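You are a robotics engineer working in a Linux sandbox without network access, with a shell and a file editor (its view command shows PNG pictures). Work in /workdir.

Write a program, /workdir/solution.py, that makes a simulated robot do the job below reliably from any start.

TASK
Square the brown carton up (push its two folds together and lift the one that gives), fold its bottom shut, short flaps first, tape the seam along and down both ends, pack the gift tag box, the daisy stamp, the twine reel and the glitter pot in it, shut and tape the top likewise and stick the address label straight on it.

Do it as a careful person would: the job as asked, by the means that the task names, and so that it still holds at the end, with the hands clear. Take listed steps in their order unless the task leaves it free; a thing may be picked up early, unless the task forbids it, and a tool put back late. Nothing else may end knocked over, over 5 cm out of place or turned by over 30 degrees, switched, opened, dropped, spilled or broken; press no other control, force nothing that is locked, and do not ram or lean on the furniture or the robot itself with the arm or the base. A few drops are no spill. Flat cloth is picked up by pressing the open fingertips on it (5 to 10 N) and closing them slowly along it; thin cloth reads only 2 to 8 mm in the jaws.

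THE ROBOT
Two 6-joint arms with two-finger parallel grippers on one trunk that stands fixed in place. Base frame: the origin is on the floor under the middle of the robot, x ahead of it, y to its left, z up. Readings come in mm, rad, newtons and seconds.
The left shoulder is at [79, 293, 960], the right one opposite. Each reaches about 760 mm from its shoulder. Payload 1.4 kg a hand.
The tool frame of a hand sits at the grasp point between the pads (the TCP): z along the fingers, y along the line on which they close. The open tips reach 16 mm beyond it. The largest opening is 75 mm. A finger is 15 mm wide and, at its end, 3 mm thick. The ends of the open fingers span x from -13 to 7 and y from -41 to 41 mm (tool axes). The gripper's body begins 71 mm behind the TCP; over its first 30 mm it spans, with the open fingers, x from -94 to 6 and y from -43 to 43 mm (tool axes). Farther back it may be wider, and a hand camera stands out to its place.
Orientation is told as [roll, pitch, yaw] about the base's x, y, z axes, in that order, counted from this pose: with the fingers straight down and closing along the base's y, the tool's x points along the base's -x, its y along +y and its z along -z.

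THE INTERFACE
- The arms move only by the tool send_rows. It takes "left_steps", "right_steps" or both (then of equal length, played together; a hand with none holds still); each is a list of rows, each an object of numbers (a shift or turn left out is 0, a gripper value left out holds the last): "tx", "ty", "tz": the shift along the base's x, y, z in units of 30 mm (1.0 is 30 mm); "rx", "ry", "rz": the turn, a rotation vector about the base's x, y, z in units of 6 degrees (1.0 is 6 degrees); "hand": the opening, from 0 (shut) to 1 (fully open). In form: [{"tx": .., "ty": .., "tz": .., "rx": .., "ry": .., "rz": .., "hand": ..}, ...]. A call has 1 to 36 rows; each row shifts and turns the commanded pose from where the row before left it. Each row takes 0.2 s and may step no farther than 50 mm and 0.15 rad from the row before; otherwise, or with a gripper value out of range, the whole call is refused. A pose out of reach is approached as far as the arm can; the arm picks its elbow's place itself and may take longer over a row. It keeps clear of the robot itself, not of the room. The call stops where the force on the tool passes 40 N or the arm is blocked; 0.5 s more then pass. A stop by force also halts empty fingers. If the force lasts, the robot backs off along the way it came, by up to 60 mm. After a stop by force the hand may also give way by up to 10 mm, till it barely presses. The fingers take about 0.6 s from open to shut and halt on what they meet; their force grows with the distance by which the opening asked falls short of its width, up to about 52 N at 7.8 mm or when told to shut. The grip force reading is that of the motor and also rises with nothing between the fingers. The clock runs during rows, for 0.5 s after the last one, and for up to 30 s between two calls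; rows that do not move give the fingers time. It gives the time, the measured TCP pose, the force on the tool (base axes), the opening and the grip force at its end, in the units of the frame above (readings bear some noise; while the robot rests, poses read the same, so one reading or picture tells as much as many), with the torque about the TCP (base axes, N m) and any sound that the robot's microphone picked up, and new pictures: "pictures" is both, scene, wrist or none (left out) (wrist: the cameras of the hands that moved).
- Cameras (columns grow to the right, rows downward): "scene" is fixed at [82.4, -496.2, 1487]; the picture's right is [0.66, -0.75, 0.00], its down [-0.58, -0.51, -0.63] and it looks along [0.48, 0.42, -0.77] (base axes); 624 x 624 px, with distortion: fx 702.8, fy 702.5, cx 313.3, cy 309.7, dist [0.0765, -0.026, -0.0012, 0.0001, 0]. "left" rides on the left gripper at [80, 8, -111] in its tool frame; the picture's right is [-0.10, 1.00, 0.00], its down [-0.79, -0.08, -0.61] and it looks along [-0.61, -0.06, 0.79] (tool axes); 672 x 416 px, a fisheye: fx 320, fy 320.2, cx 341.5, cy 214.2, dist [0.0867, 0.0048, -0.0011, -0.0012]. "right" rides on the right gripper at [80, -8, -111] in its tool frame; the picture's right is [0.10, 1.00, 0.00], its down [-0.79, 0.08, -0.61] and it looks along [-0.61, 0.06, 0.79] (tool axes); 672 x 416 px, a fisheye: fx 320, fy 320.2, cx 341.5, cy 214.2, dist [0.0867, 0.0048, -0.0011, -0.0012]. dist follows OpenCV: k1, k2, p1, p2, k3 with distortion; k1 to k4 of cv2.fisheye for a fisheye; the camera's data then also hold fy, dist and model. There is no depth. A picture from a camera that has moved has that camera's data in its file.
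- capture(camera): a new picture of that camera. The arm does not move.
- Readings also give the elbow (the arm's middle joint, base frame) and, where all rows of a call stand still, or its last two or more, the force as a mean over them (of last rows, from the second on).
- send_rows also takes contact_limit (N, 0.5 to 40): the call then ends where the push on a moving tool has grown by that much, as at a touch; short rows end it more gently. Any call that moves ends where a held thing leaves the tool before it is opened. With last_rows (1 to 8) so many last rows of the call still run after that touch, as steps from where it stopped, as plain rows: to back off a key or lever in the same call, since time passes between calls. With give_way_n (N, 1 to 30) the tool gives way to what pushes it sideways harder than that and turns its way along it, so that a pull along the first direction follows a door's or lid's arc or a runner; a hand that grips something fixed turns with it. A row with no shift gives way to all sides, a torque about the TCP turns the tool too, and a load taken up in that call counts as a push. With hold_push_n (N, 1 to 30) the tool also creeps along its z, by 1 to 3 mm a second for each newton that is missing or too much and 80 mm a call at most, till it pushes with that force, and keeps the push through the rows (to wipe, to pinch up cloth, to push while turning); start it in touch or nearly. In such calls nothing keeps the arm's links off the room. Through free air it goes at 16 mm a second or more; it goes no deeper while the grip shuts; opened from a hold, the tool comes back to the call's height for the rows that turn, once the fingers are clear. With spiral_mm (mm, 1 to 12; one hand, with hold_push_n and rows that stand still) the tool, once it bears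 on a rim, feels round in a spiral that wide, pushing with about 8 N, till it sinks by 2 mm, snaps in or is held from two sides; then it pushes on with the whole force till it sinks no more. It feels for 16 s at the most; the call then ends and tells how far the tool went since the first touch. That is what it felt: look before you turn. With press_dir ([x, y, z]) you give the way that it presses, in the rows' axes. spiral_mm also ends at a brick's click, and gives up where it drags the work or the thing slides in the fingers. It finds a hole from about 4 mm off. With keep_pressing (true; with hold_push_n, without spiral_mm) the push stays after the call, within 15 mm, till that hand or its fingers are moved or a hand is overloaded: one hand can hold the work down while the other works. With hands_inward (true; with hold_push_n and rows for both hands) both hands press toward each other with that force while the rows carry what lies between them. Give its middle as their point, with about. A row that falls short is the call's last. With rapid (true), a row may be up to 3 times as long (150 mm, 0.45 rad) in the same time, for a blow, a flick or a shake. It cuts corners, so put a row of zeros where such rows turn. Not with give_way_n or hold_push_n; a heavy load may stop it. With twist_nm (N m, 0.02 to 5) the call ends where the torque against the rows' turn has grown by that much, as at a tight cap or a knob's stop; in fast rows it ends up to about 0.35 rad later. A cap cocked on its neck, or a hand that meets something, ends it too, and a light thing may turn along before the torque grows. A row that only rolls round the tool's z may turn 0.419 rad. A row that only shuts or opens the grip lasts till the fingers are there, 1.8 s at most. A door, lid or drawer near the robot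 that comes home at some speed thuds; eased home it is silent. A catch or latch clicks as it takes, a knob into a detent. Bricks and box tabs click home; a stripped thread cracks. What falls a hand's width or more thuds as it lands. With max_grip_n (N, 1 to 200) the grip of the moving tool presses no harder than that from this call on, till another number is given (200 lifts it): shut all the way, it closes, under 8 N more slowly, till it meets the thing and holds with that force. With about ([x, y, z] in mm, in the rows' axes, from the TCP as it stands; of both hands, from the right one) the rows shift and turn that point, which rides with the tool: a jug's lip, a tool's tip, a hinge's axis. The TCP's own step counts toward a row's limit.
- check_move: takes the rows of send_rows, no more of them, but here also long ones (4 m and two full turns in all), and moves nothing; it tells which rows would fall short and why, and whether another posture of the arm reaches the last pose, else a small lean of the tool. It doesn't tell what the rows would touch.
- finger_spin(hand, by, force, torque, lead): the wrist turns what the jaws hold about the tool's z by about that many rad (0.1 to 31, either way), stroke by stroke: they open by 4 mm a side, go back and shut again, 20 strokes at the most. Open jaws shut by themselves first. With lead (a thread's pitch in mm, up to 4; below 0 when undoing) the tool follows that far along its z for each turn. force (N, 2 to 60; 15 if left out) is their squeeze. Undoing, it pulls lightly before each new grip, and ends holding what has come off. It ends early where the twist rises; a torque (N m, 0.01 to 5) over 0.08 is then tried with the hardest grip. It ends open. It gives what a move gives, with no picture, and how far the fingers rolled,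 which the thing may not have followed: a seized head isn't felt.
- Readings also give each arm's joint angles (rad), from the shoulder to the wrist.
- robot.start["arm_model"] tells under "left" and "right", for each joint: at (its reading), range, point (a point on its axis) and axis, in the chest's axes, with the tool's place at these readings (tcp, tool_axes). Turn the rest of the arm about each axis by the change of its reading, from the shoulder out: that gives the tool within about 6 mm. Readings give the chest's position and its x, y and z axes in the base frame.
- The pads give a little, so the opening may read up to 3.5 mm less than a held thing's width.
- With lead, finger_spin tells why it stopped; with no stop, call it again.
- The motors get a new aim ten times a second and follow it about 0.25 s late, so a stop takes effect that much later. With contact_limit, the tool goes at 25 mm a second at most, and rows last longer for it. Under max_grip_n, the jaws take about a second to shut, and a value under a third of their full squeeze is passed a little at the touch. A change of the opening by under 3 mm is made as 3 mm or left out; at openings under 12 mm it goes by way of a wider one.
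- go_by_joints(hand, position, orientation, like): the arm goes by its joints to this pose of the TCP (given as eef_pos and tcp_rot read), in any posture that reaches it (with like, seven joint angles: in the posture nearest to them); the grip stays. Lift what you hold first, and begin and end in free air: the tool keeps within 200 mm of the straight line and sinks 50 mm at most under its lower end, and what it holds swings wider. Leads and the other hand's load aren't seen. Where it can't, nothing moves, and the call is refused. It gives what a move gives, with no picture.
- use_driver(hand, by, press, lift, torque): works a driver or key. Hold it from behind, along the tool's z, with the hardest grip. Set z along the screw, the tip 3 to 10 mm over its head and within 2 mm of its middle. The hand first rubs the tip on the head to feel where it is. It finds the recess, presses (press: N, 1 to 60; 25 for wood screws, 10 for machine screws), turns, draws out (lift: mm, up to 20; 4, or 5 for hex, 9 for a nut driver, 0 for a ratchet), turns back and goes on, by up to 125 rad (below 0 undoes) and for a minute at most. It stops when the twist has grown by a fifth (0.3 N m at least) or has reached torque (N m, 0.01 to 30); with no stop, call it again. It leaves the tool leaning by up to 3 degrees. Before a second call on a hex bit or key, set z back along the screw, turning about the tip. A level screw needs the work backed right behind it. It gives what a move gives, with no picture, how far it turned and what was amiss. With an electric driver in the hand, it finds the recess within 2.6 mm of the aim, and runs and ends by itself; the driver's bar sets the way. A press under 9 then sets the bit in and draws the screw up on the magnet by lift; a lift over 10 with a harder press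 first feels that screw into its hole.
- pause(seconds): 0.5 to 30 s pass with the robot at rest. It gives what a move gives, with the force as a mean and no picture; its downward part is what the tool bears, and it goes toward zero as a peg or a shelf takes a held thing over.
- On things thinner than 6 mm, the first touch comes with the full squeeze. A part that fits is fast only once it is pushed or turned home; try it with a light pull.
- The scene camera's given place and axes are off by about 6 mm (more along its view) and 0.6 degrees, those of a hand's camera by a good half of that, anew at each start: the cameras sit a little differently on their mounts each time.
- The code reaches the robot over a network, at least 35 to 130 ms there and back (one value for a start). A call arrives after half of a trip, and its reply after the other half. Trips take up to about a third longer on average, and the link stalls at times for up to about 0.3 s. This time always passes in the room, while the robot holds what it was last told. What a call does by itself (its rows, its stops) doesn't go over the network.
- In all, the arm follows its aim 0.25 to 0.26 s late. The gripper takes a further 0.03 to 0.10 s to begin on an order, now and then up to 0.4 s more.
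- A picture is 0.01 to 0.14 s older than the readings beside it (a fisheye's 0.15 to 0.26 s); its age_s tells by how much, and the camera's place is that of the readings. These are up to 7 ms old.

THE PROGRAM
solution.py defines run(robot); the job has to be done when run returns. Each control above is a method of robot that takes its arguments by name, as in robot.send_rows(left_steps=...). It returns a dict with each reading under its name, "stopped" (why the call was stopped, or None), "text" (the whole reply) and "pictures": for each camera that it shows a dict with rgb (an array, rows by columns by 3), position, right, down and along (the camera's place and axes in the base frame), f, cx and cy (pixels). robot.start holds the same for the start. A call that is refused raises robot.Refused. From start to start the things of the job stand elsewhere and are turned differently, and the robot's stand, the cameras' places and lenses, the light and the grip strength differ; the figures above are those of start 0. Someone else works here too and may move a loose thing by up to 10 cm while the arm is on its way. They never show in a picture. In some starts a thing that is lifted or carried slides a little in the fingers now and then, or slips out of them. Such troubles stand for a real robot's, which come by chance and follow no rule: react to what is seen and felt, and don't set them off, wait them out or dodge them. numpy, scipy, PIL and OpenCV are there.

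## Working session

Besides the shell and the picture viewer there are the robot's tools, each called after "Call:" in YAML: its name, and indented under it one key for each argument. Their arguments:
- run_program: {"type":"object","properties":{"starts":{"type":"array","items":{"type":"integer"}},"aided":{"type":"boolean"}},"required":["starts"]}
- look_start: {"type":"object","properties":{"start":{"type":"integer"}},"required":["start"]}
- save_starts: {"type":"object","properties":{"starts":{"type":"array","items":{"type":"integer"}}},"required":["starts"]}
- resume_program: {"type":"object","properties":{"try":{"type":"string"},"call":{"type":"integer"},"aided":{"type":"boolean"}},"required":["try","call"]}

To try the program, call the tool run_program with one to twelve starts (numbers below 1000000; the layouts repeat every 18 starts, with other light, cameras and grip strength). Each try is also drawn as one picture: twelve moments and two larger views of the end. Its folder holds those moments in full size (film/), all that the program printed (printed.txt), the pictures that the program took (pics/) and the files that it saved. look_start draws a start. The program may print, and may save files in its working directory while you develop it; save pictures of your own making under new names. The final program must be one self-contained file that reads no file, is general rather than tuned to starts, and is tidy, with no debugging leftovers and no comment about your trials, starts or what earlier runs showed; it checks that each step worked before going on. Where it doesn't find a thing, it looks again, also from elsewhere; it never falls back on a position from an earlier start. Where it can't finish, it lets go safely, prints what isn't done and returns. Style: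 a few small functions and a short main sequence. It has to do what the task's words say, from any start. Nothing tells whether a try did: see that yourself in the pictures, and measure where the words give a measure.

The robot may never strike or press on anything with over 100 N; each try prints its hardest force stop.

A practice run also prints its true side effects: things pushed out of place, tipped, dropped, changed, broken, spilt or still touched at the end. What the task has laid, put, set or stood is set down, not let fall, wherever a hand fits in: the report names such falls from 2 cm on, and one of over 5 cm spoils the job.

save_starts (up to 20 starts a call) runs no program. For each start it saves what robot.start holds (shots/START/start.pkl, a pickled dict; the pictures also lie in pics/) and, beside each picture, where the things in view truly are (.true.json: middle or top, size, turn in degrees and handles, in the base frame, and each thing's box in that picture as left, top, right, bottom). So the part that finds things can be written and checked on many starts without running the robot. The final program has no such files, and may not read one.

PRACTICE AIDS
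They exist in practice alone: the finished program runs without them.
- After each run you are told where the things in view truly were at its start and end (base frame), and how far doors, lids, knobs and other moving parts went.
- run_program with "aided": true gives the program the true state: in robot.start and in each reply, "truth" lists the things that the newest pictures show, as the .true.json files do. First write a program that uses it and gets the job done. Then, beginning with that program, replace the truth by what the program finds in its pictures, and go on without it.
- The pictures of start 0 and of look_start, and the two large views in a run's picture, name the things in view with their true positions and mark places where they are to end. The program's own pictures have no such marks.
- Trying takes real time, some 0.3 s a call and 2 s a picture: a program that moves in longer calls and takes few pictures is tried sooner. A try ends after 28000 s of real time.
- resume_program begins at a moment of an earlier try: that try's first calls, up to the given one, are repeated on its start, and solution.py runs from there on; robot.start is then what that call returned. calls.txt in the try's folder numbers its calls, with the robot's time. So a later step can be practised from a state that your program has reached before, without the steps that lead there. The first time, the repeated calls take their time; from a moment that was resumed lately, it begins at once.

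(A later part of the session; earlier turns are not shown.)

```bash
cd /workdir && cat src/d_mat.py src/e_cal.py src/e_find.py
```

```text
# ---------------------------------------------------------------- the cutting mat as a measuring target

MAT = vec(200, 230)
GRID = 20.0


def hsv(rgb):
    """Hue in degrees, saturation and value from 0 to 1."""
    return cv2.split(cv2.cvtColor(cv2.GaussianBlur(rgb, (3, 3), 0).astype(np.float32) / 255, cv2.COLOR_RGB2HSV))


def green(view):
    h, s, v = hsv(view.rgb)
    return ((h > 115) & (h < 178) & (s > 0.17) & (v > 0.08)).astype(np.float32)


def largest(mask):
    count, labels, sizes, _ = cv2.connectedComponentsWithStats(mask.astype(np.uint8))
    return labels == 1 + np.argmax(sizes[1:, cv2.CC_STAT_AREA]) if count > 1 else np.zeros(mask.shape, bool)


def grid_marks(view, mat, reach):
    """Where the mat's lines show: points on them, their normals, and the pixels at which they were found."""
    nx, ny = np.round(MAT / GRID - 1, 1)
    xs, ys = GRID * np.arange(-nx, nx + 0.1), GRID * np.arange(-ny, ny + 0.1)
    points = [(x, y + GRID / 2, 0) for x in xs for y in ys[:-1]]
    normals = [X] * len(points)
    points += [(x + GRID / 2, y, 0) for x in xs[:-1] for y in ys]
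    normals += [Y] * (len(points) - len(normals))
    points, normals = np.array(points), np.array(normals)
    across = np.arange(-reach - 3, reach + 3.01, 0.5)
    along = np.cross(Z, normals)[:, None, None] * np.linspace(-6, 6, 9)[:, None]
    patch = apply(mat, points[:, None, None] + normals[:, None, None] * across[:, None, None] + along)
    clear = view.sample(green(view), patch).mean((1, 2)) > 0.97
    light = np.log(view.sample(view.rgb.astype(np.float32).sum(2), patch).mean(2) + 1)
    light = cv2.GaussianBlur(light, (0, 0), 1.2, sigmaY=0.01)
    ridge = light[:, 6:-6] - (light[:, :-12] + light[:, 12:]) / 2
    top = np.clip(ridge.argmax(1), 1, ridge.shape[1] - 2)
    a, b, c = (ridge[np.arange(len(top)), top + k] for k in (-1, 0, 1))
    offset = across[6:-6][top] + 0.25 * (a - c) / np.minimum(a - 2 * b + c, -1e-6)
    found, beside = (view.project(apply(mat, points + normals * (offset[:, None] + k))) for k in (0, GRID))
    good = clear & (b > 0.02) & (b >= a) & (b >= c) & (np.linalg.norm(found - beside, axis=1) > 7)
    return apply(mat, points[good]), normals[good] @ mat[:3, :3].T, found[good]


def line_errors(view, T, points, normals, pixels):
    """Pixel distances of found marks from the lines on which they belong."""
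    at = view.project(points, T)
    tangent = unit(view.project(points + np.cross(Z, normals), T) - at + 1e-9)
    return (pixels - at)[:, 0] * tangent[:, 1] - (pixels - at)[:, 1] * tangent[:, 0]


def lock_on_grid(view, mat, reaches=(7, 4, 3)):
    """Moves the view's camera till the grid fits. Returns the marks that fit."""
    for reach in reaches:
        marks = grid_marks(view, mat, reach)
        if len(marks[0]) < 25:
            return None

        def errors(six):
            return np.r_[line_errors(view, view.T @ nudge(six), *marks), six[:3] / 40, six[3:] * 10]

        fit = least_squares(errors, np.zeros(6), loss="cauchy", f_scale=reach / 6, x_scale=[1, 1, 1, 0.003, 0.003, 0.003])
        view.T = view.T @ nudge(fit.x)
    good = np.abs(fit.fun[:-6]) < 1.0
    return [part[good] for part in marks] if good.sum() >= 25 and good.mean() > 0.7 else None


def find_mat(view):
    """The mat's pose, with x pointing away from the robot. Corrects the view's camera by the grid."""
    xs, ys = np.arange(0, 1100, 2.0), np.arange(-700, 800, 2.0)
    seen = view.rectify(green(view), pose((0, 0, TABLE)), xs, ys) > 0.5
    seen = cv2.morphologyEx(seen.astype(np.uint8), cv2.MORPH_OPEN, np.ones((3, 3)))
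    rows, cols = np.nonzero(seen)
    if len(rows) < 3000:
        return None
    points = np.column_stack([xs[cols], ys[rows]])[::3]
    best = 0, None
    for degrees in np.arange(-70, 70, 0.5):
        R = turn(Z, degrees)[:2, :2]
        score, middle = 0, []
        for values, half in zip((points @ R).T, MAT.astype(int)):
            counts = np.bincount((values + 1500).astype(int), minlength=3000).astype(float)
            rise = np.convolve(counts, np.r_[np.ones(6), -2 * np.ones(6)], "same")
            fall = np.convolve(counts, np.r_[-2 * np.ones(6), np.ones(6)], "same")
            both = rise[:-2 * half] + fall[2 * half:]
            score += both.max()
            middle.append(both.argmax() + half - 1500)
        if score > best[0]:
            best = score, flat_pose(*R @ middle, degrees)
    mat = best[1]
    if not lock_on_grid(view, mat):
        return None
    slip = view.told @ inv(view.T)
    yaw = flat_pose(0, 0, heading(slip), 0)
    moved = np.mean([apply(slip, p) - apply(yaw, p) for p in (mat[:3, 3], view.T[:3, 3])], axis=0)
    back = pose(moved * (1, 1, 0), yaw[:3, :3])
    view.T = back @ view.T
    return back @ mat


def tan(view):
    h, s, v = hsv(view.rgb)
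    return ((h > 15) & (h < 55) & (s > 0.24) & (v > 0.2)).astype(np.float32)


def mat_map(view, mat):
    """The table seen from above, 2 mm a pixel: 1 on the bare mat, -1 off it, 0 where unknown."""
    span = np.arange(-500, 500, 2.0)
    chart = view.rectify(green(view) - tan(view), mat, span, span)
    chart[np.abs(span) > MAT[1]] = -1
    chart[:, np.abs(span) > MAT[0]] = -1
    return chart


def catch_grid(view, mat, doubt):
    """Tries tilts, turns and heights of the camera till the mat's lines fall on one lattice, and shifts that onto the grid."""
    light = np.log(view.rgb.astype(np.float32).sum(2) + 1)
    ridge = cv2.GaussianBlur(light, (0, 0), 0.8) - cv2.GaussianBlur(light, (0, 0), 2.5)
    T = inv(mat) @ view.T
    rows, cols = np.nonzero((ridge > 0.012) & (cv2.erode(green(view), np.ones((11, 11))) > 0))
    if len(rows) < 300:
        return False
    rays = view.rays(np.column_stack([cols, rows])) @ mat[:3, :3]
    rays = rays[-rays[:, 2] > T[2, 3] / 520]
    rays = rays[::len(rays) // 700 + 1].astype(np.float32)
    tilts, best = np.arange(-doubt, doubt + 0.1), (-1,)
    trials = [(turn(Z, yaw), T[2, 3] + lift) for yaw in tilts[::2] for lift in range(-21, 22, 7)]
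    spread = np.float32([R[:2, :2] * height * 2 * np.pi / GRID for R, height in trials])
    for R in (turn(X, a) @ turn(Y, b) for a in tilts for b in tilts):
        d = rays @ R.T.astype(np.float32)
        phase = spread @ (d[:, :2] / -d[:, 2:]).T
        waves = np.cos(phase).sum(2) + 1j * np.sin(phase).sum(2)
        k = np.abs(waves).sum(1).argmax()
        if np.abs(waves[k]).sum() > best[0]:
            best = np.abs(waves[k]).sum(), trials[k][0] @ R, trials[k][1], np.angle(waves[k])
    _, R, height, phase = best
    place = T[:2, 3] + wrap(MAT - phase * GRID / (2 * np.pi) - T[:2, 3], GRID)
    view.T = mat @ pose((*place, height), R @ T[:3, :3])
    return True


def choose_cell(view, mat, chart):
    """Shifts the camera by whole cells to where the mat's outline fits the chart."""
    kind = (green(view) - tan(view))[2::4, 2::4]
    rows, cols = np.nonzero(kind)
    hits = apply(inv(mat), view.at_height(np.column_stack([cols, rows]) * 4 + 2, TABLE))[:, :2]
    shifts = [GRID * vec(i, j) for i in range(-2, 3) for j in range(-2, 3)]
    scores = [ndimage.map_coordinates(chart, ((hits + shift + 500) / 2).T[::-1], order=0) @ kind[rows, cols] for shift in shifts]
    view.T = pose(mat[:3, :2] @ shifts[np.argmax(scores)]) @ view.T


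def lock_hand_view(view, mat, chart):
    """Finds a hand camera's true pose from the mat. Returns the marks that fit, or None."""
    if not catch_grid(view, mat, 8):
        return None
    choose_cell(view, mat, chart)
    marks = lock_on_grid(view, mat, (5, 3, 3))
    return marks if marks and len(marks[0]) > 60 and line_errors(view, view.T, *marks).std() < 0.33 else None


def survey_poses(rig, arm, mount):
    """Hand poses of varied posture from which the camera sees the bare part of the mat."""
    poses = []
    for tilt, swing, roll, height in ((5, 0, 0, 270), (10, 25, 55, 250), (25, -10, 85, 300), (0, -25, 30, 230),
                                      (30, 0, -10, 330), (5, -25, -55, 250), (20, 15, -85, 290), (0, 25, -30, 230)):
        options = []
        for more in range(0, 50, 5):
            for spot in ((60, 0), (60, 100), (60, -100), (0, 0), (0, 130), (0, -130), (-80, 130), (-80, -130)):
                target = apply(rig.mat, (*spot, 0))
                R = turn(Z, arm.bearing(target)) @ turn(Y, -tilt - more) @ turn(X, swing) @ turn(Z, roll) @ DOWN
                look = R @ mount[:3, :3] @ unit(vec(0, -0.3, 1))
                T = pose(target + look * height / max(-look[2], 0.5) * -1 - R @ mount[:3, 3], R)
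                if arm.margin(T) > 0.12 and T[2, 3] > TABLE + 110 and apply(inv(rig.mat), T[:3, 3])[0] < 60 and T[0, 3] > 220:
                    options.append((more + np.hypot(spot[0] - 60, spot[1]) / 8, T))
        if options:
            poses.append(min(options, key=lambda option: option[0])[1])
    return poses


def fit_arm(arm, shots, mat, chart):
    """Fits the arm's errors to its pictures of the mat. Returns how many of them agree with the fit."""
    shots = [(view, reading) for view, reading in shots if lock_hand_view(view, mat, chart)]

    def misses(x):
        offs = [inv(view.T) @ arm.camera(view, reading, x * SPREAD) for view, reading in shots]
        return np.reshape([np.r_[T[:3, 3] / 0.6, rotvec(T[:3, :3]) / 0.002] for T in offs], (-1, 6))

    x = np.zeros(len(SPREAD))
    for loss in ("soft_l1", "linear"):
        x = least_squares(lambda x: np.r_[misses(x).ravel(), x], x, loss=loss, max_nfev=25).x
        note(np.linalg.norm(misses(x), axis=1))
        shots = [shot for shot, miss in zip(shots, misses(x)) if np.linalg.norm(miss) < 7]
    arm.errors = x * SPREAD
    return len(shots)


def calibrate(rig):
    """Measures the scene camera and both arms against the mat."""
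    rig.park(*rig.arms)
    scene = rig.look()
    rig.mat = find_mat(scene)
    if rig.mat is None:
        raise Trouble("the cutting mat was not found")
    rig.scene_camera = scene.T
    chart = mat_map(scene, rig.mat)
    for arm in rig.arms:
        mount = inv(arm.reading) @ rig.look(arm).told
        shots = []
        for T in survey_poses(rig, arm, mount):
            rig.move({arm: T}, speed=45)
            shots.append((rig.look(arm), arm.reading))
        agree = fit_arm(arm, shots, rig.mat, chart)
        note(arm.side, len(shots), agree, np.degrees(arm.errors[:6]), arm.errors[6:9], arm.errors[12:15])
        if agree < 4:
            raise Trouble(f"the {arm.side} arm could not be measured against the mat")
        rig.park(arm)


# ---------------------------------------------------------------- finding things with flat tops

def box(x0, x1, y0, y1):
    return vec([x0, y0], [x1, y0], [x1, y1], [x0, y1])


def disc(radius, at=(0, 0)):
    return at + radius * turn(Z, np.arange(0, 360, 10))[:, :2, 0]


def coloured(view, hues=(0, 360), saturations=(0, 1), values=(0, 1)):
    mask = np.ones(view.rgb.shape[:2], bool)
    for channel, (low, high) in zip(hsv(view.rgb), (hues, saturations, values)):
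        mask &= (channel >= low) & (channel <= high)
    return mask


def match(view, layers, guess, reach, angles, step, rim=8):
    """The pose near a guess in which level outlines, each (mask, height, corners), fit best, and how well: 1 is perfect."""
    size = int((max(np.linalg.norm(corners, axis=1).max() for *_, corners in layers) + rim) / step) + 1
    span = step * np.arange(-size - int(reach / step), size + int(reach / step) + 1)
    charts = [view.rectify(2 * mask.astype(np.float32) - 1, guess @ pose(height * Z), span, span) for mask, height, _ in layers]
    ring = cv2.getStructuringElement(cv2.MORPH_ELLIPSE, (2 * int(rim / step) + 1,) * 2)
    scores = np.zeros((len(angles), *[len(span) - 2 * size] * 2), np.float32)
    for k, angle in enumerate(angles):
        for chart, (*_, corners) in zip(charts, layers):
            shape = np.zeros((2 * size + 1,) * 2, np.uint8)
            cv2.fillPoly(shape, [np.int32(16 * (corners @ turn(Z, angle)[:2, :2].T / step + size))], 255, cv2.LINE_AA, 4)
            shape = shape.astype(np.float32) / 255
            stamp = 2 * shape - cv2.dilate(shape, ring) - 0.7 * cv2.erode(shape, ring)
            scores[k] += cv2.matchTemplate(chart, stamp / np.abs(stamp).sum(), cv2.TM_CCORR) / len(layers)
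    top = np.unravel_index(scores.argmax(), scores.shape)
    nearby = tuple(slice(max(i - 3, 0), i + 4) for i in top)
    k, row, column = np.array(ndimage.center_of_mass(np.maximum(scores[nearby] - scores[top] + 0.02, 0))) + [part.start for part in nearby]
    return guess @ flat_pose(span[size] + step * column, span[size] + step * row, np.interp(k, range(len(angles)), angles), 0), scores[top]


def gun_layers(view):
    blue, orange = coloured(view, (195, 290), (0.1, 1), (0.12, 1)), coloured(view, (12, 45), (0.55, 1), (0.25, 1))
    return [(blue, 27, disc(37, (37, 12))), (blue, 14, box(-153, -20, -28, -4)), (blue | orange, 10, disc(56, (37, 12)))]


def label_layers(view):
    value = hsv(view.rgb)[2]
    return [(cv2.morphologyEx(np.uint8(coloured(view, saturations=(0, 0.3), values=(0.5, 1))), cv2.MORPH_CLOSE, np.ones((7, 7))) > 0, 0, box(-57, 57, -38, 38))]


def tray_layers(view):
    return [(~(tan(view) > 0) & ~(green(view) > 0), 6, box(-90, 90, -90, 90))]


def flat_layers(view):
    return [(green(view) == 0, 4, vec([-127, 100], [-51, 100], [-51, 105], [51, 105], [51, 100], [127, 100], [127, -250], [51, -250], [51, -255], [-51, -255],
                                      [-51, -250], [-127, -250]) + (0, 75))]


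def find_leaflet(view, mat):
    """The frame of the leaflet's lower edge."""
    xs, ys = np.arange(90, 300, 2.0), np.arange(-120, 160, 5.0)
    white = view.rectify(coloured(view, saturations=(0, 0.22), values=(0.4, 1)).astype(np.float32), mat, xs, ys)
    edge = xs[np.argmax(cv2.blur(white, (5, 1)) > 0.7, axis=1)] - 3
    slope, place = stats.siegelslopes(edge, ys)
    return mat @ flat_pose(place, 0, -np.degrees(np.arctan(slope)), 0)


# ---------------------------------------------------------------- the room

TABLE_EDGE = -245


def furnish(rig, gun, label, tray, leaflet):
    """Tells the rig what stands in its way."""
    mat, base = rig.mat, np.eye(4)
    rig.room = {"table": [block(mat, (TABLE_EDGE, -900, -200), (500, 640, 0))],
                "walls": [block(mat, (-1500, 630, -700), (700, 900, 1500)), block(base, (-300, -400, 0), (150, 400, 900)), block(base, (-900, -900, 1380), (1200, 900, 1900))],
                "leaflet": [block(leaflet @ pose(-10 * X, turn(Y, 42)), (0, -230, 0), (150, 230, 360))],
                "feeder": [block(label, (-36, -62, -75), (88, 62, 3)), block(label, (-57, -38, -2), (0, 38, 3))],
                "tray": [block(tray, (-92, -92, 0), (92, 92, 14))], "goods": [block(tray, (-72, -72, 0), (72, 72, 40))],
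                "rest": [block(mat, (70, 400, 0), (330, 630, 130)), block(mat, (130, -700, 0), (400, -430, 100))], "gun": gun_blocks(gun)}


def free_spot(rig, ideal, heading_at, height):
    """The place for the upright carton that is free and nearest to an ideal one."""
    things = [part for name, group in rig.room.items() if name != "table" for part in group]
    outline = vec(*[(x, y, 15) for x in np.linspace(-78, 78, 5) for y in np.linspace(-108, 108, 7)])
    places = apply(rig.mat, [(x, y, 0) for x in range(-170, 101, 5) for y in range(-150, 201, 5)])
    for place in places[np.argsort(np.linalg.norm(places[:, :2] - ideal, axis=1))]:
        spot = flat_pose(*place[:2], heading_at(place))
        if apply(inv(rig.mat) @ spot, outline)[:, 0].min() > TABLE_EDGE - 5 and distances(apply(spot, outline), things).min() > 25:
            return pose(height * Z) @ spot
    raise Trouble("there is no free place for the carton")
```

```bash
cd /workdir && cat src/f_carton.py
```

```text
# ---------------------------------------------------------------- the carton

HALF = vec(78.5, 108.5, 51)
BOARD, FLAP, TOP = 3.5, 76.0, 53.0
PANELS = list(itertools.product(("short", "long"), (1, -1)))


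class Carton:
    """The opened carton. Its frame sits in the middle: x across the seam, y along it, z to the end that is worked on."""

    def __init__(self, T, shear=0.0, folds=None):
        self.T, self.shear = T, shear
        self.folds = folds or {(kind, side, end): 0.0 for kind, side in PANELS for end in (1, -1)}

    def moved(self, T=None, shear=None):
        return Carton(self.T if T is None else T, self.shear if shear is None else shear, dict(self.folds))

    def wall(self, kind, side):
        """A wall's frame: x along it, y out of its outer face, z to the end that is worked on."""
        slant = turn(Z, self.shear)
        if kind == "short":
            return self.T @ pose(side * (HALF[1] - BOARD / 2) * Y, slant @ turn(Z, 90 - 90 * side))
        return self.T @ pose(slant @ X * side * (HALF[0] - BOARD / 2), turn(Z, -90 * side))

    def flap(self, kind, side, angle=None, end=1):
        """A flap's frame: x along its crease, y out of its outer face, z to its free edge."""
        crease = pose((HALF[2] - 4 * (kind == "short")) * Z, turn(X, self.folds[kind, side, end] if angle is None else angle))
        return self.wall(kind, side) @ pose(R=turn(Y, 90 - 90 * end)) @ crease

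    def blocks(self, but=()):
        parts = []
        for kind, side in PANELS:
            wide = HALF[0 if kind == "short" else 1]
            parts.append(block(self.wall(kind, side), (-wide, -2, -HALF[2]), (wide, 2, HALF[2] - 4)))
            parts += [block(self.flap(kind, side, end=end), (5 - wide, -2, 0), (wide - 5, 2, FLAP))
                      for end in (1, -1) if end < 0 or (kind, side) not in but]
        return parts


def lying(front, shear):
    """The carton on its side, given the place of the wall that lies on the mat."""
    return Carton(front @ pose(BOARD / 2 * Z, turn(Y, -90)) @ pose(turn(Z, shear) @ X * (HALF[0] - BOARD / 2)), shear)


def best(rig, arm, paths, things, opening, cost=0):
    """The mark and the path of the best of many paths for a hand at work."""
    marks = rate(arm, paths, [part for group in rig.room.values() for part in group] + list(things), opening)
    merits = np.where(marks > 0, 100 + marks - cost, marks)
    k = np.argmax(merits)
    note("choose", arm.side, (marks > 0).sum(), "of", len(marks), "mark", marks[k].round(1), "cost", np.round(100 + marks[k] - merits[k], 1), "along", paths[k, 1, :3, 2] * 100, "cam", paths[k, 1, :3, 0] * 100)
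    return merits[k], paths[k]


def smoothest(rig, arm, poses, things, opening, costs):
    """The merit and the path that takes at each step one of the poses (axes, step), keeping clear and turning little."""
    blocks = [part for group in rig.room.values() for part in group] + list(things)
    marks = np.column_stack([rate(arm, poses[:, k:k + 1], [(T[k] if T.ndim > 2 else T, half) for T, half in blocks], opening) for k in range(poses.shape[1])])
    costs = costs + np.where(marks > 0, 5 / (np.abs(marks) + 0.5), 100 - marks)
    totals, sources = costs[:, 0], []
    for cost in costs.T[1:]:
        ways = totals[NEIGHBOURS] + TURNS
        sources.append(np.take_along_axis(NEIGHBOURS, ways.argmin(1)[:, None], 1)[:, 0])
        totals = ways.min(1) + cost
    chosen = [totals.argmin()]
    for source in reversed(sources):
        chosen.insert(0, source[chosen[0]])
    note("smooth", arm.side, round(totals.min(), 1), marks[chosen, range(len(chosen))], "along", poses[chosen, range(len(chosen))][[1, -3], :3, 2].ravel() * 100, "cam", poses[chosen[-3], -3, :3, 0] * 100)
    return 100 - totals.min(), poses[chosen, range(len(chosen))]


def feasible(arm, merit, path):
    if merit <= 0:
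        raise Trouble(f"the {arm.side} hand cannot get at its work")
    return path


def choose(rig, arm, paths, things, opening, cost=0):
    return feasible(arm, *best(rig, arm, paths, things, opening, cost))


def near(wanted, degrees):
    """The tool axes within an angle of the wanted ones, and how far off each is."""
    offs = np.degrees(np.linalg.norm(rotvec(ORIENTATIONS @ wanted.T), axis=1))
    return np.concatenate([[wanted], ORIENTATIONS[offs < degrees]]), np.r_[0, offs[offs < degrees]]


def open_up(rig, front):
    """Pushes the two folds of the flat carton together and raises the one that gives."""
    left, right = rig.arms
    angles = vec(2, 2, 2, 2, 4, 12, 24, 35, 48, 62, 78, 97, 70, 45, 25)
    pushes = vec(0, 0, 4, 12, 24, 25, 22, 12, 6, 3, 2, 2, 0, 0, 0)
    late = np.interp(np.maximum.accumulate(angles), (47, 97), (0, 1))
    fronts = front @ pose(-60 * late[:, None] * Y)
    folds = (fronts @ pose((0, -105, BOARD), turn(X, -angles)) @ pose(-153.5 * Y))[:, :3, 3]
    tips = folds - np.r_[16, 14, np.full(11, 8), 20, 35][:, None] * front[:3, 1] + np.r_[45, np.interp(angles[1:], (2, 60), (-6, -10))][:, None] * Z
    stops = (fronts @ pose(vec([0, 118, 55], [0, 115, 5], *[[0, 109, 1 + 14 * (share > 0)] for share in late[2:]])))[:, :3, 3]
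    leans = np.arange(-20, 61, 5.0)
    axes = front[:3, :3] @ turn(Y, -leans) @ facing((0, -0.17, -1), Y)
    plans = {right: choose(rig, right, tip_at(tips, axes[:, None]), [], 0, np.abs(leans) / 5)}
    axes, offs = near(front[:3, :3] @ facing((0.4, -0.45, -1), -X), 50)
    paths = tip_at(stops, turn(front[:3, 0], -18 * late) @ axes[:, None])
    plans[left] = choose(rig, left, paths, lying(fronts, angles - 90).blocks(), 0, offs / 3)
    rig.grip({left: 0, right: 0})
    for arm in rig.arms:
        rig.travel(arm, plans[arm][0], [block(front, (-127, -255, 0), (127, 105, 8))])
    rig.move({arm: plans[arm][1] for arm in rig.arms}, speed=15, within=1.5)
    forces = {right: pushes[:, None] * (front[:3, :3] @ turn(X, -angles / 3) @ Y),
              left: -(0.9 * pushes[:, None] + 1) * front[:3, 1] - 7 * (late[:, None] == 0) * Z}
    rig.follow({left: [(plans[left][2], forces[left][2])]}, speed=5)
    for part, speed in ((slice(2, 5), 4), (slice(5, 8), 4), (slice(8, 9), 4), (slice(9, 12), 6), (slice(12, None), 15)):
        stopped = rig.follow({arm: list(zip(plans[arm][part], forces[arm][part])) for arm in rig.arms}, speed)
        state(rig, f"open {stopped and stopped[:50]}")
    rig.move({arm: pose(40 * Z - 25 * arm.sign * front[:3, 1]) @ plans[arm][-1] for arm in rig.arms})


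def slide(start, goal, shares):
    return np.array([between(start, goal, share) for share in shares])


def stand_up(rig, carton, goal):
    """Takes the lying carton by its upper flap and rolls it upright over its far lower edge."""
    edge = pose((inv(carton.T) @ carton.flap("long", -1, end=-1) @ pose(FLAP * Z * (carton.folds["long", -1, -1] < 45)))[:3, 3])
    tilts = vec(0, 0, 0, 12, 25, 38, 48, 58, 68, 79, 90, 90)
    start = carton.T @ edge @ pose(R=turn(Y, 90))
    stages = carton.moved(slide(start, goal @ edge, np.minimum(tilts / 75, 1)) @ pose(R=turn(Y, tilts - 90)) @ inv(edge))
    paths, costs = [], []
    for first, last, along, yaw, roll in itertools.product((-15, -25, -35, -45), (-10, 0, 10), (-40, 0, 40), range(-50, 51, 10), (0, 180)):
        flaps = stages.flap("long", 1, first + (last - first) * tilts / 90)
        flaps[:3] = pose(vec([-45, 0, 8], [-10, 0, -0.5 * abs(first)], [0, 0, 0]) @ start[:3, :3].T) @ flaps[:3]
        flaps[-1] = flaps[-1] @ pose((0, 0, 65))
        paths.append(flaps @ pose((along, 0, 42), turn(Y, yaw) @ turn(X, 180) @ turn(Z, roll)))
        costs.append((abs(first) + abs(last) + abs(along) / 2 + abs(yaw) / 2) / 12)
    options = {arm: best(rig, arm, np.array(paths), stages.blocks(but=[("long", 1)]), np.r_[0.8, 0.8, np.zeros(8), 0.6, 0.6], np.array(costs)) for arm in rig.arms}
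    arm = max(options, key=lambda arm: options[arm][0])
    plan = feasible(arm, *options[arm])
    rig.rest(rig.other(arm), carton.blocks())
    rig.grip({arm: 0.8})
    rig.travel(arm, plan[0], carton.blocks(), within=2)
    rig.follow({arm: plan[1:3]}, speed=10)
    rig.grip({arm: 0}, rows=5)
    snap(rig, "pinched")
    rig.follow({arm: [*plan[3:7], *[(T, -1.5 * Z) for T in plan[7:-1]], plan[-2]]}, speed=12)
    rig.grip({arm: 0.6})
    rig.move({arm: plan[-1]}, speed=15)
    carton.T = goal


def lifted(T):
    return pose(40 * Z) @ T @ pose(-20 * Z)


def pinches(rig, arm, stages, kind, side, things=()):
    """A way to take an upright flap from above and to keep hold of it through the carton's stages, and to let go."""
    paths, costs = [], []
    middle = 0 if kind == "short" else side * arm.sign * 55
    for bend, height, along, yaw, roll in itertools.product((0, -7, -14), (52, 62), (-30, -15, 0, 15, 30), range(-50, 51, 10), (0, 180)):
        grips = stages.flap(kind, side, bend * np.clip(stages.shear / 40, 0, 1)) @ pose((middle + along, 0, height), turn(Y, yaw) @ turn(X, 180) @ turn(Z, roll))
        grips[[0, -1]] = lifted(grips[[0, -1]])
        paths.append(grips)
        costs.append((abs(along) + abs(yaw) / 2 - 2 * bend + height) / 12)
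    return choose(rig, arm, np.array(paths), [*stages.blocks(but=[(kind, side)]), *things], np.r_[0.5, 0.5, np.zeros(len(grips) - 4), 0.5, 0.5], np.array(costs))


def pinch(rig, carton, plans):
    """Takes hold of flaps as the first two poses of each hand's plan tell."""
    rig.grip({arm: 0.5 for arm in plans})
    for arm, plan in plans.items():
        rig.travel(arm, plan[0], carton.blocks(), within=2)
    rig.follow({arm: plan[1:2] for arm, plan in plans.items()}, speed=12)
    rig.grip({arm: 0 for arm in plans}, rows=5)


def let_go(rig, arm, opening=0.5):
    rig.follow({arm: [arm.goal]})
    rig.grip({arm: opening})
    rig.move({arm: lifted(arm.goal)}, speed=15, within=4)


def square(rig, carton, spot, over=57):
    """Takes both short flaps, bends the carton past square so that it stays square, and sets it on the spot."""
    shears = np.r_[[carton.shear] * 2, np.linspace(carton.shear, over, 7), over / 2, 0, 0, 0]
    places = slide(carton.T @ pose(R=turn(Z, carton.shear / 2)), spot, np.r_[0, 0, 0, 0.4, 0.8, np.ones(8)]) @ pose(R=turn(Z, -shears / 2))
    places[:, 2, 3] += np.r_[0, 0, np.full(9, 10), -3, -3]
    stages = carton.moved(places, shears)
    plans = {arm: pinches(rig, arm, stages, "short", -arm.sign) for arm in rig.arms}
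    pinch(rig, carton, plans)
    rig.follow({arm: plan[2:9] for arm, plan in plans.items()}, speed=12)
    snap(rig, "over")
    rig.follow({arm: plan[9:-1] for arm, plan in plans.items()}, speed=12)
    carton.T, carton.shear = spot, 0.0


def hold_flap(rig, arm, carton, kind, side, spot=None):
    """Pinches an upright flap, to hold the carton by. Returns the way on which the hand can draw it to a spot."""
    stages = carton.moved(slide(carton.T, carton.T if spot is None else spot, (0, 0, 0.25, 0.5, 0.75, 1, 1)))
    plan = pinches(rig, arm, stages, kind, side)
    pinch(rig, carton, {arm: plan})
    return plan[2:-1]


def sweep(rig, arm, carton, kind, side, angles, things, radius=58):
    """The best way for shut fingers to come to a flap, to sweep it through these angles and to draw back."""
    frames, options = carton.flap(kind, side, angles), []
    stages = carton.moved()
    stages.folds[kind, side, 1] = angles + (2 if kind == "short" else 6)
    for along in (0, -20, 20) if kind == "short" else (0,):
        points = (frames @ pose(vec([along, 20, radius + 15], *[[along, 2, radius]] * (len(angles) - 2), [along, 22, radius])))[:, :3, 3]
        poses, slopes = touch(points, frames[:, :3, 1], DOWNWARD[:, None])
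        rises = -DOWNWARD[..., 2] @ frames[:, :3, 2].T
        poses[..., :3, 3] += (np.maximum(-slopes, 0) * (FLAP - radius) / np.maximum(rises, 0.3))[..., None] * frames[:, :3, 1]
        costs = abs(along) / 100 + 12 * np.maximum(np.interp(angles, (40, 80), (0.25, 0.1)) - slopes, 0)
        options.append(smoothest(rig, arm, poses, stages.blocks() + things, 0, costs))
    return feasible(arm, *max(options, key=lambda option: option[0]))


def fold_short(rig, arm, carton, side, press):
    """Sweeps a short flap down into the carton and lets its crease set, while the other hand holds the carton."""
    angles = np.r_[0, np.linspace(0, 150, 10), 112, 90]
    plan, other = sweep(rig, arm, carton, "short", side, angles, arm_blocks(rig.other(arm))), rig.other(arm)
    rig.grip({arm: 0})
    rig.travel(arm, plan[0], carton.blocks(), within=2)
    pushes = -carton.flap("short", side, angles)[:, :3, 1] * np.interp(angles, (0, 15, 90), (0, 3.5, 4.5))[:, None]
    backing = 2 * carton.wall("short", side)[:3, 1] - pushes * (1, 1, 0) - press * Z
    rig.work({arm: list(zip(plan, pushes))[1:-2], other: [(other.goal, push) for push in backing[1:-2]]})
    rig.take(rig.robot.pause(seconds=5))
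    snap(rig, "folded")
    rig.follow({arm: plan[-2:], other: [other.goal] * 2}, speed=12)
    carton.folds["short", side, 1] = 88


def fold_long(rig, carton):
    """Sweeps both long flaps shut at once, so that the pushes cancel. The right hand's open fingers keep the carton from turning."""
    left, right = rig.arms
    angles = vec(0, 0, 15, 30, 45, 60, 75, 90, 68, 50)
    frames, stages = carton.flap("long", -1, angles), carton.moved()
    stages.folds["long", -1, 1] = angles + 6
    points = (frames @ pose(vec([0, 20, 65], *[[0, 2, 58]] * 8, [0, 22, 58])))[:, :3, 3]
    leans = vec(*[np.interp(angles, (0, 90), ends) for ends in itertools.product((55, 62, 70), (25, 35, 45, 55))])
    paths = touch(points, frames[:, :3, 1], carton.T[:3, :3] @ turn(Y, -leans) @ DOWN)[0]
    plans = {right: choose(rig, right, paths, stages.blocks(), 1)}
    plans[left] = sweep(rig, left, carton, "long", 1, angles, arm_blocks(right, plans[right], 1))
    rig.grip({left: 0, right: 1})
    for arm, plan in plans.items():
        rig.travel(arm, plan[0], carton.blocks(), within=2)
    forces = np.interp(angles, (0, 15, 90), (0, 3.5, 5))[:, None]
    rig.work({arm: list(zip(plan, -forces * carton.flap("long", -arm.sign, angles)[:, :3, 1]))[1:-2] for arm, plan in plans.items()}, within=7, most=4)
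    rig.take(rig.robot.pause(seconds=5))
    snap(rig, "folded")
    rig.follow({arm: plan[-2:] for arm, plan in plans.items()}, speed=12)
    carton.folds["long", 1, 1] = carton.folds["long", -1, 1] = 53


def fold_end(rig, carton, spot):
    """Folds the four upper flaps, the short ones first, and leaves the carton on the spot. The right hand holds its short flap."""
    left, right = rig.arms
    fold_short(rig, left, carton, 1, 6)
    locate(rig, carton)
    way = hold_flap(rig, left, carton, "long", 1, spot)
    let_go(rig, right)
    fold_short(rig, right, carton, -1, 8)
    rig.rest(right, carton.blocks())
    rig.follow({left: way}, speed=12)
    let_go(rig, left)
    carton.T = spot
    locate(rig, carton)


def tip_over(rig, carton, goal):
    """Takes the carton between both hands and lays it on its far side, with the open end toward the robot."""
    tilts = vec(0, 0, 0, 0, 18, 36, 54, 72, 90, 90, 90, 90)
    stages = carton.moved(slide(carton.T, goal, tilts / 90) @ pose(R=turn(Y, tilts)))
    corners = vec(*itertools.product((-HALF[0], HALF[0]), (0,), (-HALF[2] - FLAP, HALF[2] + 2)))
    stages.T[:, 2, 3] = TABLE - (stages.T[:, 2, :3] @ corners.T).min(1) + np.r_[0, 0, 0, np.full(6, 12), -1, -1, -1]
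    pushes, plans, things = np.r_[0, 0, np.full(8, 9), 0, 0], {}, []
    for arm in rig.arms:
        out, axes = -arm.sign * Y, vec(*[turn(Y, spin) @ turn(X, arm.sign * lean) @ facing(-Z, side * Y) for spin in range(-100, 1, 10)
                                         for lean in range(0, 91, 10) for side in (1, -1)])
        points = (HALF[1] + np.r_[30, 6, np.zeros(8), 6, 30])[:, None] * out
        paths, slopes = touch(points, out, axes[:, None])
        paths = (stages.T @ paths)[slopes[:, 0] > 0.1]
        plans[arm] = choose(rig, arm, paths, stages.blocks() + things, 0.7)
    rig.grip({arm: 0.7 for arm in plans})
    for arm, plan in plans.items():
        rig.travel(arm, plan[0], carton.blocks(), within=2)
    rig.move({arm: plan[1] for arm, plan in plans.items()}, speed=12, within=2)
    paths = {arm: list(zip(plan, arm.sign * pushes[:, None] * stages.T[:, :3, 1])) for arm, plan in plans.items()}
    for part in (slice(2, 3), slice(3, 4), slice(4, 7), slice(7, 10), slice(10, None)):
        rig.follow({arm: path[part] for arm, path in paths.items()}, speed=10)
        snap(rig, "tip")
    carton.T = stages.T[-1] @ pose(R=turn(Y, 180))
    carton.folds = {(kind, side * (-1 if kind == "long" else 1), -end): angle for (kind, side, end), angle in carton.folds.items()}
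```

```bash
cd /workdir && cat src/g_gun.py src/h_pack.py
```

```text
# ---------------------------------------------------------------- the tape gun

ROLLER, ROLL = vec(142, -48, 0), vec(37, 12, 0)
GUN = vec(*[[x, -16, 0, 19] for x in range(-140, -20, 25)], *[[37 + 28 * np.cos(a), 12 + 28 * np.sin(a), 0, 32] for a in np.arange(7) * 0.9],
          [100, 0, 0, 27], [120, -30, 14, 14], [120, -30, -14, 14], [142, -48, 14, 13], [142, -48, -14, 13])


def gun_blocks(T):
    return [block(T, (-153, -27, -29), (-20, -5, 16)), block(T @ pose(ROLL), (-52, -45, -29), (52, 52, 29)), block(T, (80, -60, -29), (154, 30, 27))]


def gun_grip(at, lean, side):
    """The hand's pose on the handle, in the gun's frame: leaning toward the roll, the camera on the roll's side or not."""
    return pose((at, -16, -6), facing(turn(Y, -lean) @ -Z, side * X))


WORK_GRIP = gun_grip(-42, 0, 1)


def gun_on_seam(y, z, degrees):
    """The gun's pose in the carton's frame, with its roller at y, z and its nose pointing at an angle from the seam."""
    nose = turn(X, degrees) @ Y
    R = np.column_stack([nose, np.cross(nose, X), -X])
    return pose(vec(0, y, z) - R @ ROLLER, R)


def hold_gun(arm, grip, weight=4.0):
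    """Tells the arm that it holds the gun by this grip."""
    arm.held = np.column_stack([apply(inv(grip), GUN[:, :3]), GUN[:, 3]])
    arm.weight, arm.weight_at, arm.point = weight, apply(inv(grip), (25, 0, 0)), apply(inv(grip), ROLLER)


def hold_nothing(arm):
    arm.held, arm.weight, arm.point = np.zeros((0, 4)), 0.0, TIP


def plan_regrasp(rig, place):
    """A first grip on the lying gun and a place to lay it down in, from which the hand can take it the other way round."""
    arm, options = rig.right, []
    handle = pose((-70, -16, 0))
    swings = [(turned, shift) for turned in range(0, 111, 15) for shift in itertools.product((-60, -30, 0, 30), (-40, 0, 40, 80))]
    places = np.array([pose(vec(*shift, 0) @ rig.mat[:3, :3].T) @ place @ handle @ pose(R=turn(Z, turned)) @ inv(handle) for turned, shift in swings])
    costs = vec(*[turned / 15 + np.hypot(*shift) / 20 for turned, shift in swings])
    bodies = places[:, None] @ pose(GUN[:, :3])
    things = [part for name, group in rig.room.items() if name not in ("table", "gun") for part in group]
    free = ((distances(bodies[..., :3, 3], things) - GUN[:, 3]).min(1) > 15) & ((inv(rig.mat) @ bodies)[:, 5:, 0, 3].min(1) > TABLE_EDGE + 20)
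    free &= (inv(rig.mat) @ bodies)[..., 1, 3].max(1) < -MAT[1] + 20
    ups = pose(vec(0, 60)[:, None] * Z)
    things += rig.room["table"]
    second = np.where(free, rate(arm, ups @ (places @ WORK_GRIP)[:, None], things, 0.7), -99)
    for at, lean in itertools.product((-70, -95, -120), (0, 15, 30, 45)):
        grip = gun_grip(at, lean, -1)
        paths = ups @ (np.stack(np.broadcast_arrays(place, places), 1) @ grip)[:, :, None]
        marks = np.minimum(rate(arm, paths.reshape(-1, 4, 4, 4), things + [gun_blocks(np.repeat(paths[:, :, 0] @ inv(grip), 2, 1))[1]][:0], 0.7), second)
        merits = np.where(marks > 0, 100 + np.minimum(marks, 6) - costs + at / 10, marks)
        options.append((merits.max(), (grip, places[merits.argmax()])))
    note("regrasp", [round(o[0]) for o in options])
    return feasible(arm, *max(options, key=lambda option: option[0]))


def lift_gun(rig, place, grip, things):
    arm = rig.right
    rig.grip({arm: 0.7})
    rig.travel(arm, pose(60 * Z) @ place @ grip, things)
    rig.move({arm: place @ grip}, speed=15, within=1.5)
    rig.grip({arm: 0}, rows=6)
    hold_gun(arm, grip)
    rig.room["gun"] = []
    rig.move({arm: pose(30 * Z) @ place @ grip}, speed=10)


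def lay_gun(rig, place, grip, things):
    arm = rig.right
    rig.travel(arm, pose(30 * Z) @ place @ grip, things, speed=25)
    rig.move({arm: place @ grip}, speed=6)
    hold_nothing(arm)
    let_go(rig, arm, 0.7)
    rig.room["gun"] = gun_blocks(place)


def hold_seam(rig, carton, press):
    """Closes both long flaps with the left hand's open fingers and presses on them."""
    arm, leans = rig.left, np.arange(20, 61, 5.0)
    axes = carton.T[:3, :3] @ turn(X, -leans) @ facing(-Z, Y)
    points = apply(carton.T, [(0, 20, TOP + up) for up in (65, 30, 15, 0)])
    paths = touch(points, Z, axes[:, None])[0]
    shut = carton.moved()
    shut.folds["long", 1, 1] = shut.folds["long", -1, 1] = 90
    plan = choose(rig, arm, paths, shut.blocks(), 1, np.abs(leans - 40) / 5)
    rig.grip({arm: 1})
    rig.travel(arm, plan[0], carton.blocks(), within=2)
    rig.work({arm: list(zip([*plan[1:], plan[-1]], -vec(2, 6, 10, press)[:, None] * Z))})
    carton.folds = shut.folds


def steady(rig, carton, stops, press):
    """Presses the left hand's fingertips on the taped top, clear of the gun's further way."""
    arm, guns = rig.left, carton.T @ np.array([gun_on_seam(*stop[:3]) for stop in stops])
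    things = [part for T in guns[::2] for part in gun_blocks(T) + arm_blocks(rig.right, T @ WORK_GRIP, 0.3)]
    places = vec(*itertools.product((0, 18, 36), (-60, -30, 0), (TOP,)))
    axes = ORIENTATIONS[touch(Z, Z, ORIENTATIONS)[1] > 0.3]
    paths = touch(apply(carton.T, places[:, None, None] + vec(35, 0)[:, None] * Z), Z, axes[:, None])[0]
    costs = np.repeat(places[:, 0] / 9 - places[:, 1] / 30, len(axes))
    plan = choose(rig, arm, paths.reshape(-1, 2, 4, 4), things + carton.blocks(), 0, costs)
    rig.grip({arm: 0})
    rig.travel(arm, plan[0], carton.blocks(), within=2)
    rig.work({arm: [(plan[1], -5 * Z), (plan[1], -press * Z)]})


def roll(rig, carton, stops, press=None, speed=6):
    """Takes the roller through stops (y, z, the nose's angle, push along y, push along z). The left hand may press and back the carton."""
    left, right = rig.arms
    for y, z, degrees, fy, fz in stops:
        push = carton.T[:3, :3] @ vec(0, fy, fz)
        paths = {right: [(carton.T @ gun_on_seam(y, z, degrees) @ WORK_GRIP, push)]}
        if press:
            paths[left] = [(left.goal, -0.55 * push * (1, 1, 0) - press * Z)]
        stopped = rig.follow(paths, speed)
        gunlog(rig, f"{(y, z, degrees, fy, fz)} {stopped or ''}", WORK_GRIP)


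def tape(rig, carton):
    """Runs the gun up the right end, along the seam and down the left end, and cuts the tape there."""
    left, right = rig.arms
    end, top, low = HALF[1] + 12, TOP + 12, TOP - 48
    rig.travel(right, carton.T @ gun_on_seam(-end - 45, low, 268) @ WORK_GRIP, carton.blocks(), speed=25)
    hold_seam(rig, carton, 22)
    locate(rig, carton)
    rig.move({right: carton.T @ gun_on_seam(-end - 15, low, 268) @ WORK_GRIP}, speed=10, within=2)
    roll(rig, carton, [(-end, low, 268, 0, 0), (-end, low, 268, 8, 0), (-end, TOP - 18, 264, 8, 0), (-end, TOP - 8, 262, 1.5, 0), (-end, TOP + 5, 260, 1, 0),
                       (-end + 8, top + 1, 258, 0, 0), (-98, top, 256, 0, -3), (-95, top, 256, 0, -11)], 22)
    snap(rig, "corner")
    rig.follow({left: [left.goal, pose(50 * Z) @ left.goal]}, speed=15)
    rig.rest(left, carton.blocks())
    roll(rig, carton, [(-40, top, 244, 0, -11), (85, top, 232, 0, -11)], speed=10)
    snap(rig, "along")
    stops = [(85, top, 232, 0, -11), (97, top, 230, 0, -9), (102, top, 229, 0, -2), (end - 6, top - 3, 228, -0.5, -1), (end, TOP - 2, 226, -2, 0),
             (end, TOP - 14, 225, -8, 0), (end, low, 224, -8, 0), (end, low, 240, -6, 0), (end, low, 255, -4, 0), (end + 30, low + 10, 255, 0, 0)]
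    steady(rig, carton, stops, 25)
    snap(rig, "steady")
    roll(rig, carton, stops[1:7], 25)
    snap(rig, "down")
    roll(rig, carton, stops[7:], 25)
    snap(rig, "cut")
    rig.follow({left: [left.goal, pose(40 * Z) @ left.goal]}, speed=15)
    rig.rest(left, carton.blocks())


# ---------------------------------------------------------------- the goods

# Name: length, width, height, whether it is round, and its place on the carton's floor.
GOODS = {"gift tag box": (70, 45, 28, False, (41, 26)), "daisy stamp": (50, 36, 25, False, (-17, 34)),
         "twine reel": (44, 44, 34, True, (-16, -35)), "glitter pot": (40, 40, 34, True, (40, -37))}
PAD, FLOOR = vec(-3, 0, 7), -45.5


def item_block(name, T):
    length, width, height, is_round, _ = GOODS[name]
    half = vec(length, width) / 2 * (0.9 if is_round else 1)
    return block(T, (*-half, 0), (*half, height))


def item_grip(name, lean):
    """The hand's pose on a thing, in the thing's frame, leaning so that the camera rises."""
    R = turn(Y, lean) @ DOWN
    return pose((GOODS[name][2] - 8) * Z - R @ PAD, R)


def plan_stowing(rig, arm, carton, name, things):
    """How to lean the hand on a thing, and its way down into the carton, which is hardly longer than the hand."""
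    _, width, _, _, (x, y) = GOODS[name]
    options = vec(*itertools.product(range(5, 31, 5), (90, -90), (-10, -5, 0, 5, 10), range(-4, 21, 4), (4, 8, 12)))
    lean, side, yaw, tilt, drop = options.T[..., None]
    shares, heights = vec(0, 0.4, 1, 1, 1), vec(160, 110, 70, 35, 0) + drop + width / 2 * np.abs(np.sin(np.radians(tilt)))
    places = pose(vec(0, y, FLOOR) + x * shares[:, None] * X + heights[..., None] * Z, turn(Y, -tilt * shares - 8 * (1 - shares)) @ turn(Z, side + yaw))
    paths = carton.T @ places @ item_grip(name, lean)
    marks = rate(arm, paths, rig.around(arm, *carton.blocks(), *things), (width + 4) / 75, touching=False)
    k = np.argmax(np.where(marks > 0, marks - drop[:, 0] / 12, marks - 9))
    note("stow", name, options[k], marks[k].round(1))
    return lean[k, 0], feasible(arm, marks[k] + 2, paths[k])


def grips_on(name, place, lean):
    """All ways down to a grip on a thing that stands in this place."""
    grips = place @ pose(R=turn(Z, np.arange(0, 360, 15 if GOODS[name][3] else 180))) @ item_grip(name, np.reshape(lean, (-1, 1)))
    return pose(vec(50, 0)[:, None] * Z) @ grips.reshape(-1, 1, 4, 4)


def pick(rig, arm, name, place, plan, things):
    width = GOODS[name][1]
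    rig.grip({arm: (width + 24) / 75})
    rig.travel(arm, plan[0], [*things, item_block(name, place)], within=2)
    snap(rig, "above", arm)
    rig.move({arm: plan[1]}, speed=12, within=1.5)
    rig.grip({arm: 0}, rows=7, max_grip_n=20)
    note("width", arm.width)
    arm.held = vec([*PAD[:2], 14, 30])
    rig.move({arm: plan[0]}, speed=12)


def put(rig, arm, name, way, things):
    rig.travel(arm, way[0], things, speed=30, within=2)
    for T in way[1:]:
        rig.move({arm: T}, speed=10, within=2)
    snap(rig, "down")
    hold_nothing(arm)
    rig.grip({arm: (GOODS[name][1] + 7) / 75}, max_grip_n=200)
    rig.follow({arm: way[-2::-1]}, speed=12)


def pass_on(rig, name, place, lean, things):
    """The left hand sets a thing down where the right one can take it with this lean. Returns that place."""
    left, right = rig.arms
    opening, leans = (GOODS[name][1] + 24) / 75, vec(-30, -15, 0, 15)
    spots = [rig.mat @ flat_pose(x, y, yaw, 0) for x in (-190, -160, -130, -100) for y in (90, 120, 150) for yaw in range(0, 360, 30)]
    room = [part for group in rig.room.values() for part in group] + list(things)
    takes = np.array([grips_on(name, spot, lean)[0] for spot in spots])
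    second = rate(right, takes, room, opening).reshape(-1, 2, 6).max(1).repeat(2, 0).ravel()
    firsts = grips_on(name, place, leans).reshape(len(leans), -1, 2, 4, 4)
    first = rate(left, firsts.reshape(-1, 2, 4, 4), room, opening).reshape(len(leans), -1)
    lays = pose(vec(50, 2)[:, None] * Z) @ (np.array(spots) @ item_grip(name, leans[:, None]))[:, :, None]
    marks = np.minimum(np.minimum(rate(left, lays.reshape(-1, 2, 4, 4), room, opening).reshape(len(leans), -1), second), first.max(1)[:, None])
    i, j = np.unravel_index(marks.argmax(), marks.shape)
    note("pass", leans[i], marks[i, j].round(1), spots[j][:2, 3], heading(spots[j]).round())
    pick(rig, left, name, place, feasible(left, marks[i, j], firsts[i, first[i].argmax()]), things)
    put(rig, left, name, lays[i, j], things)
    rig.rest(left, things)
    return spots[j]


def pack(rig, arm, carton, name, places, packed):
    _, width, _, _, slot = GOODS[name]
    place = places.pop(name)
    rig.room["goods"] = [item_block(*item) for item in places.items()]
    lean, way = plan_stowing(rig, arm, carton, name, [item_block(*item) for item in packed.items()])
    if arm is rig.right:
        rig.rest(arm, carton.blocks())
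        place = pass_on(rig, name, place, lean, carton.blocks())
    pick(rig, arm, name, place, choose(rig, arm, grips_on(name, place, lean), carton.blocks(), (width + 24) / 75), carton.blocks())
    put(rig, arm, name, way, carton.blocks())
    packed[name] = carton.T @ pose((*slot, FLOOR), turn(Z, 90))
```

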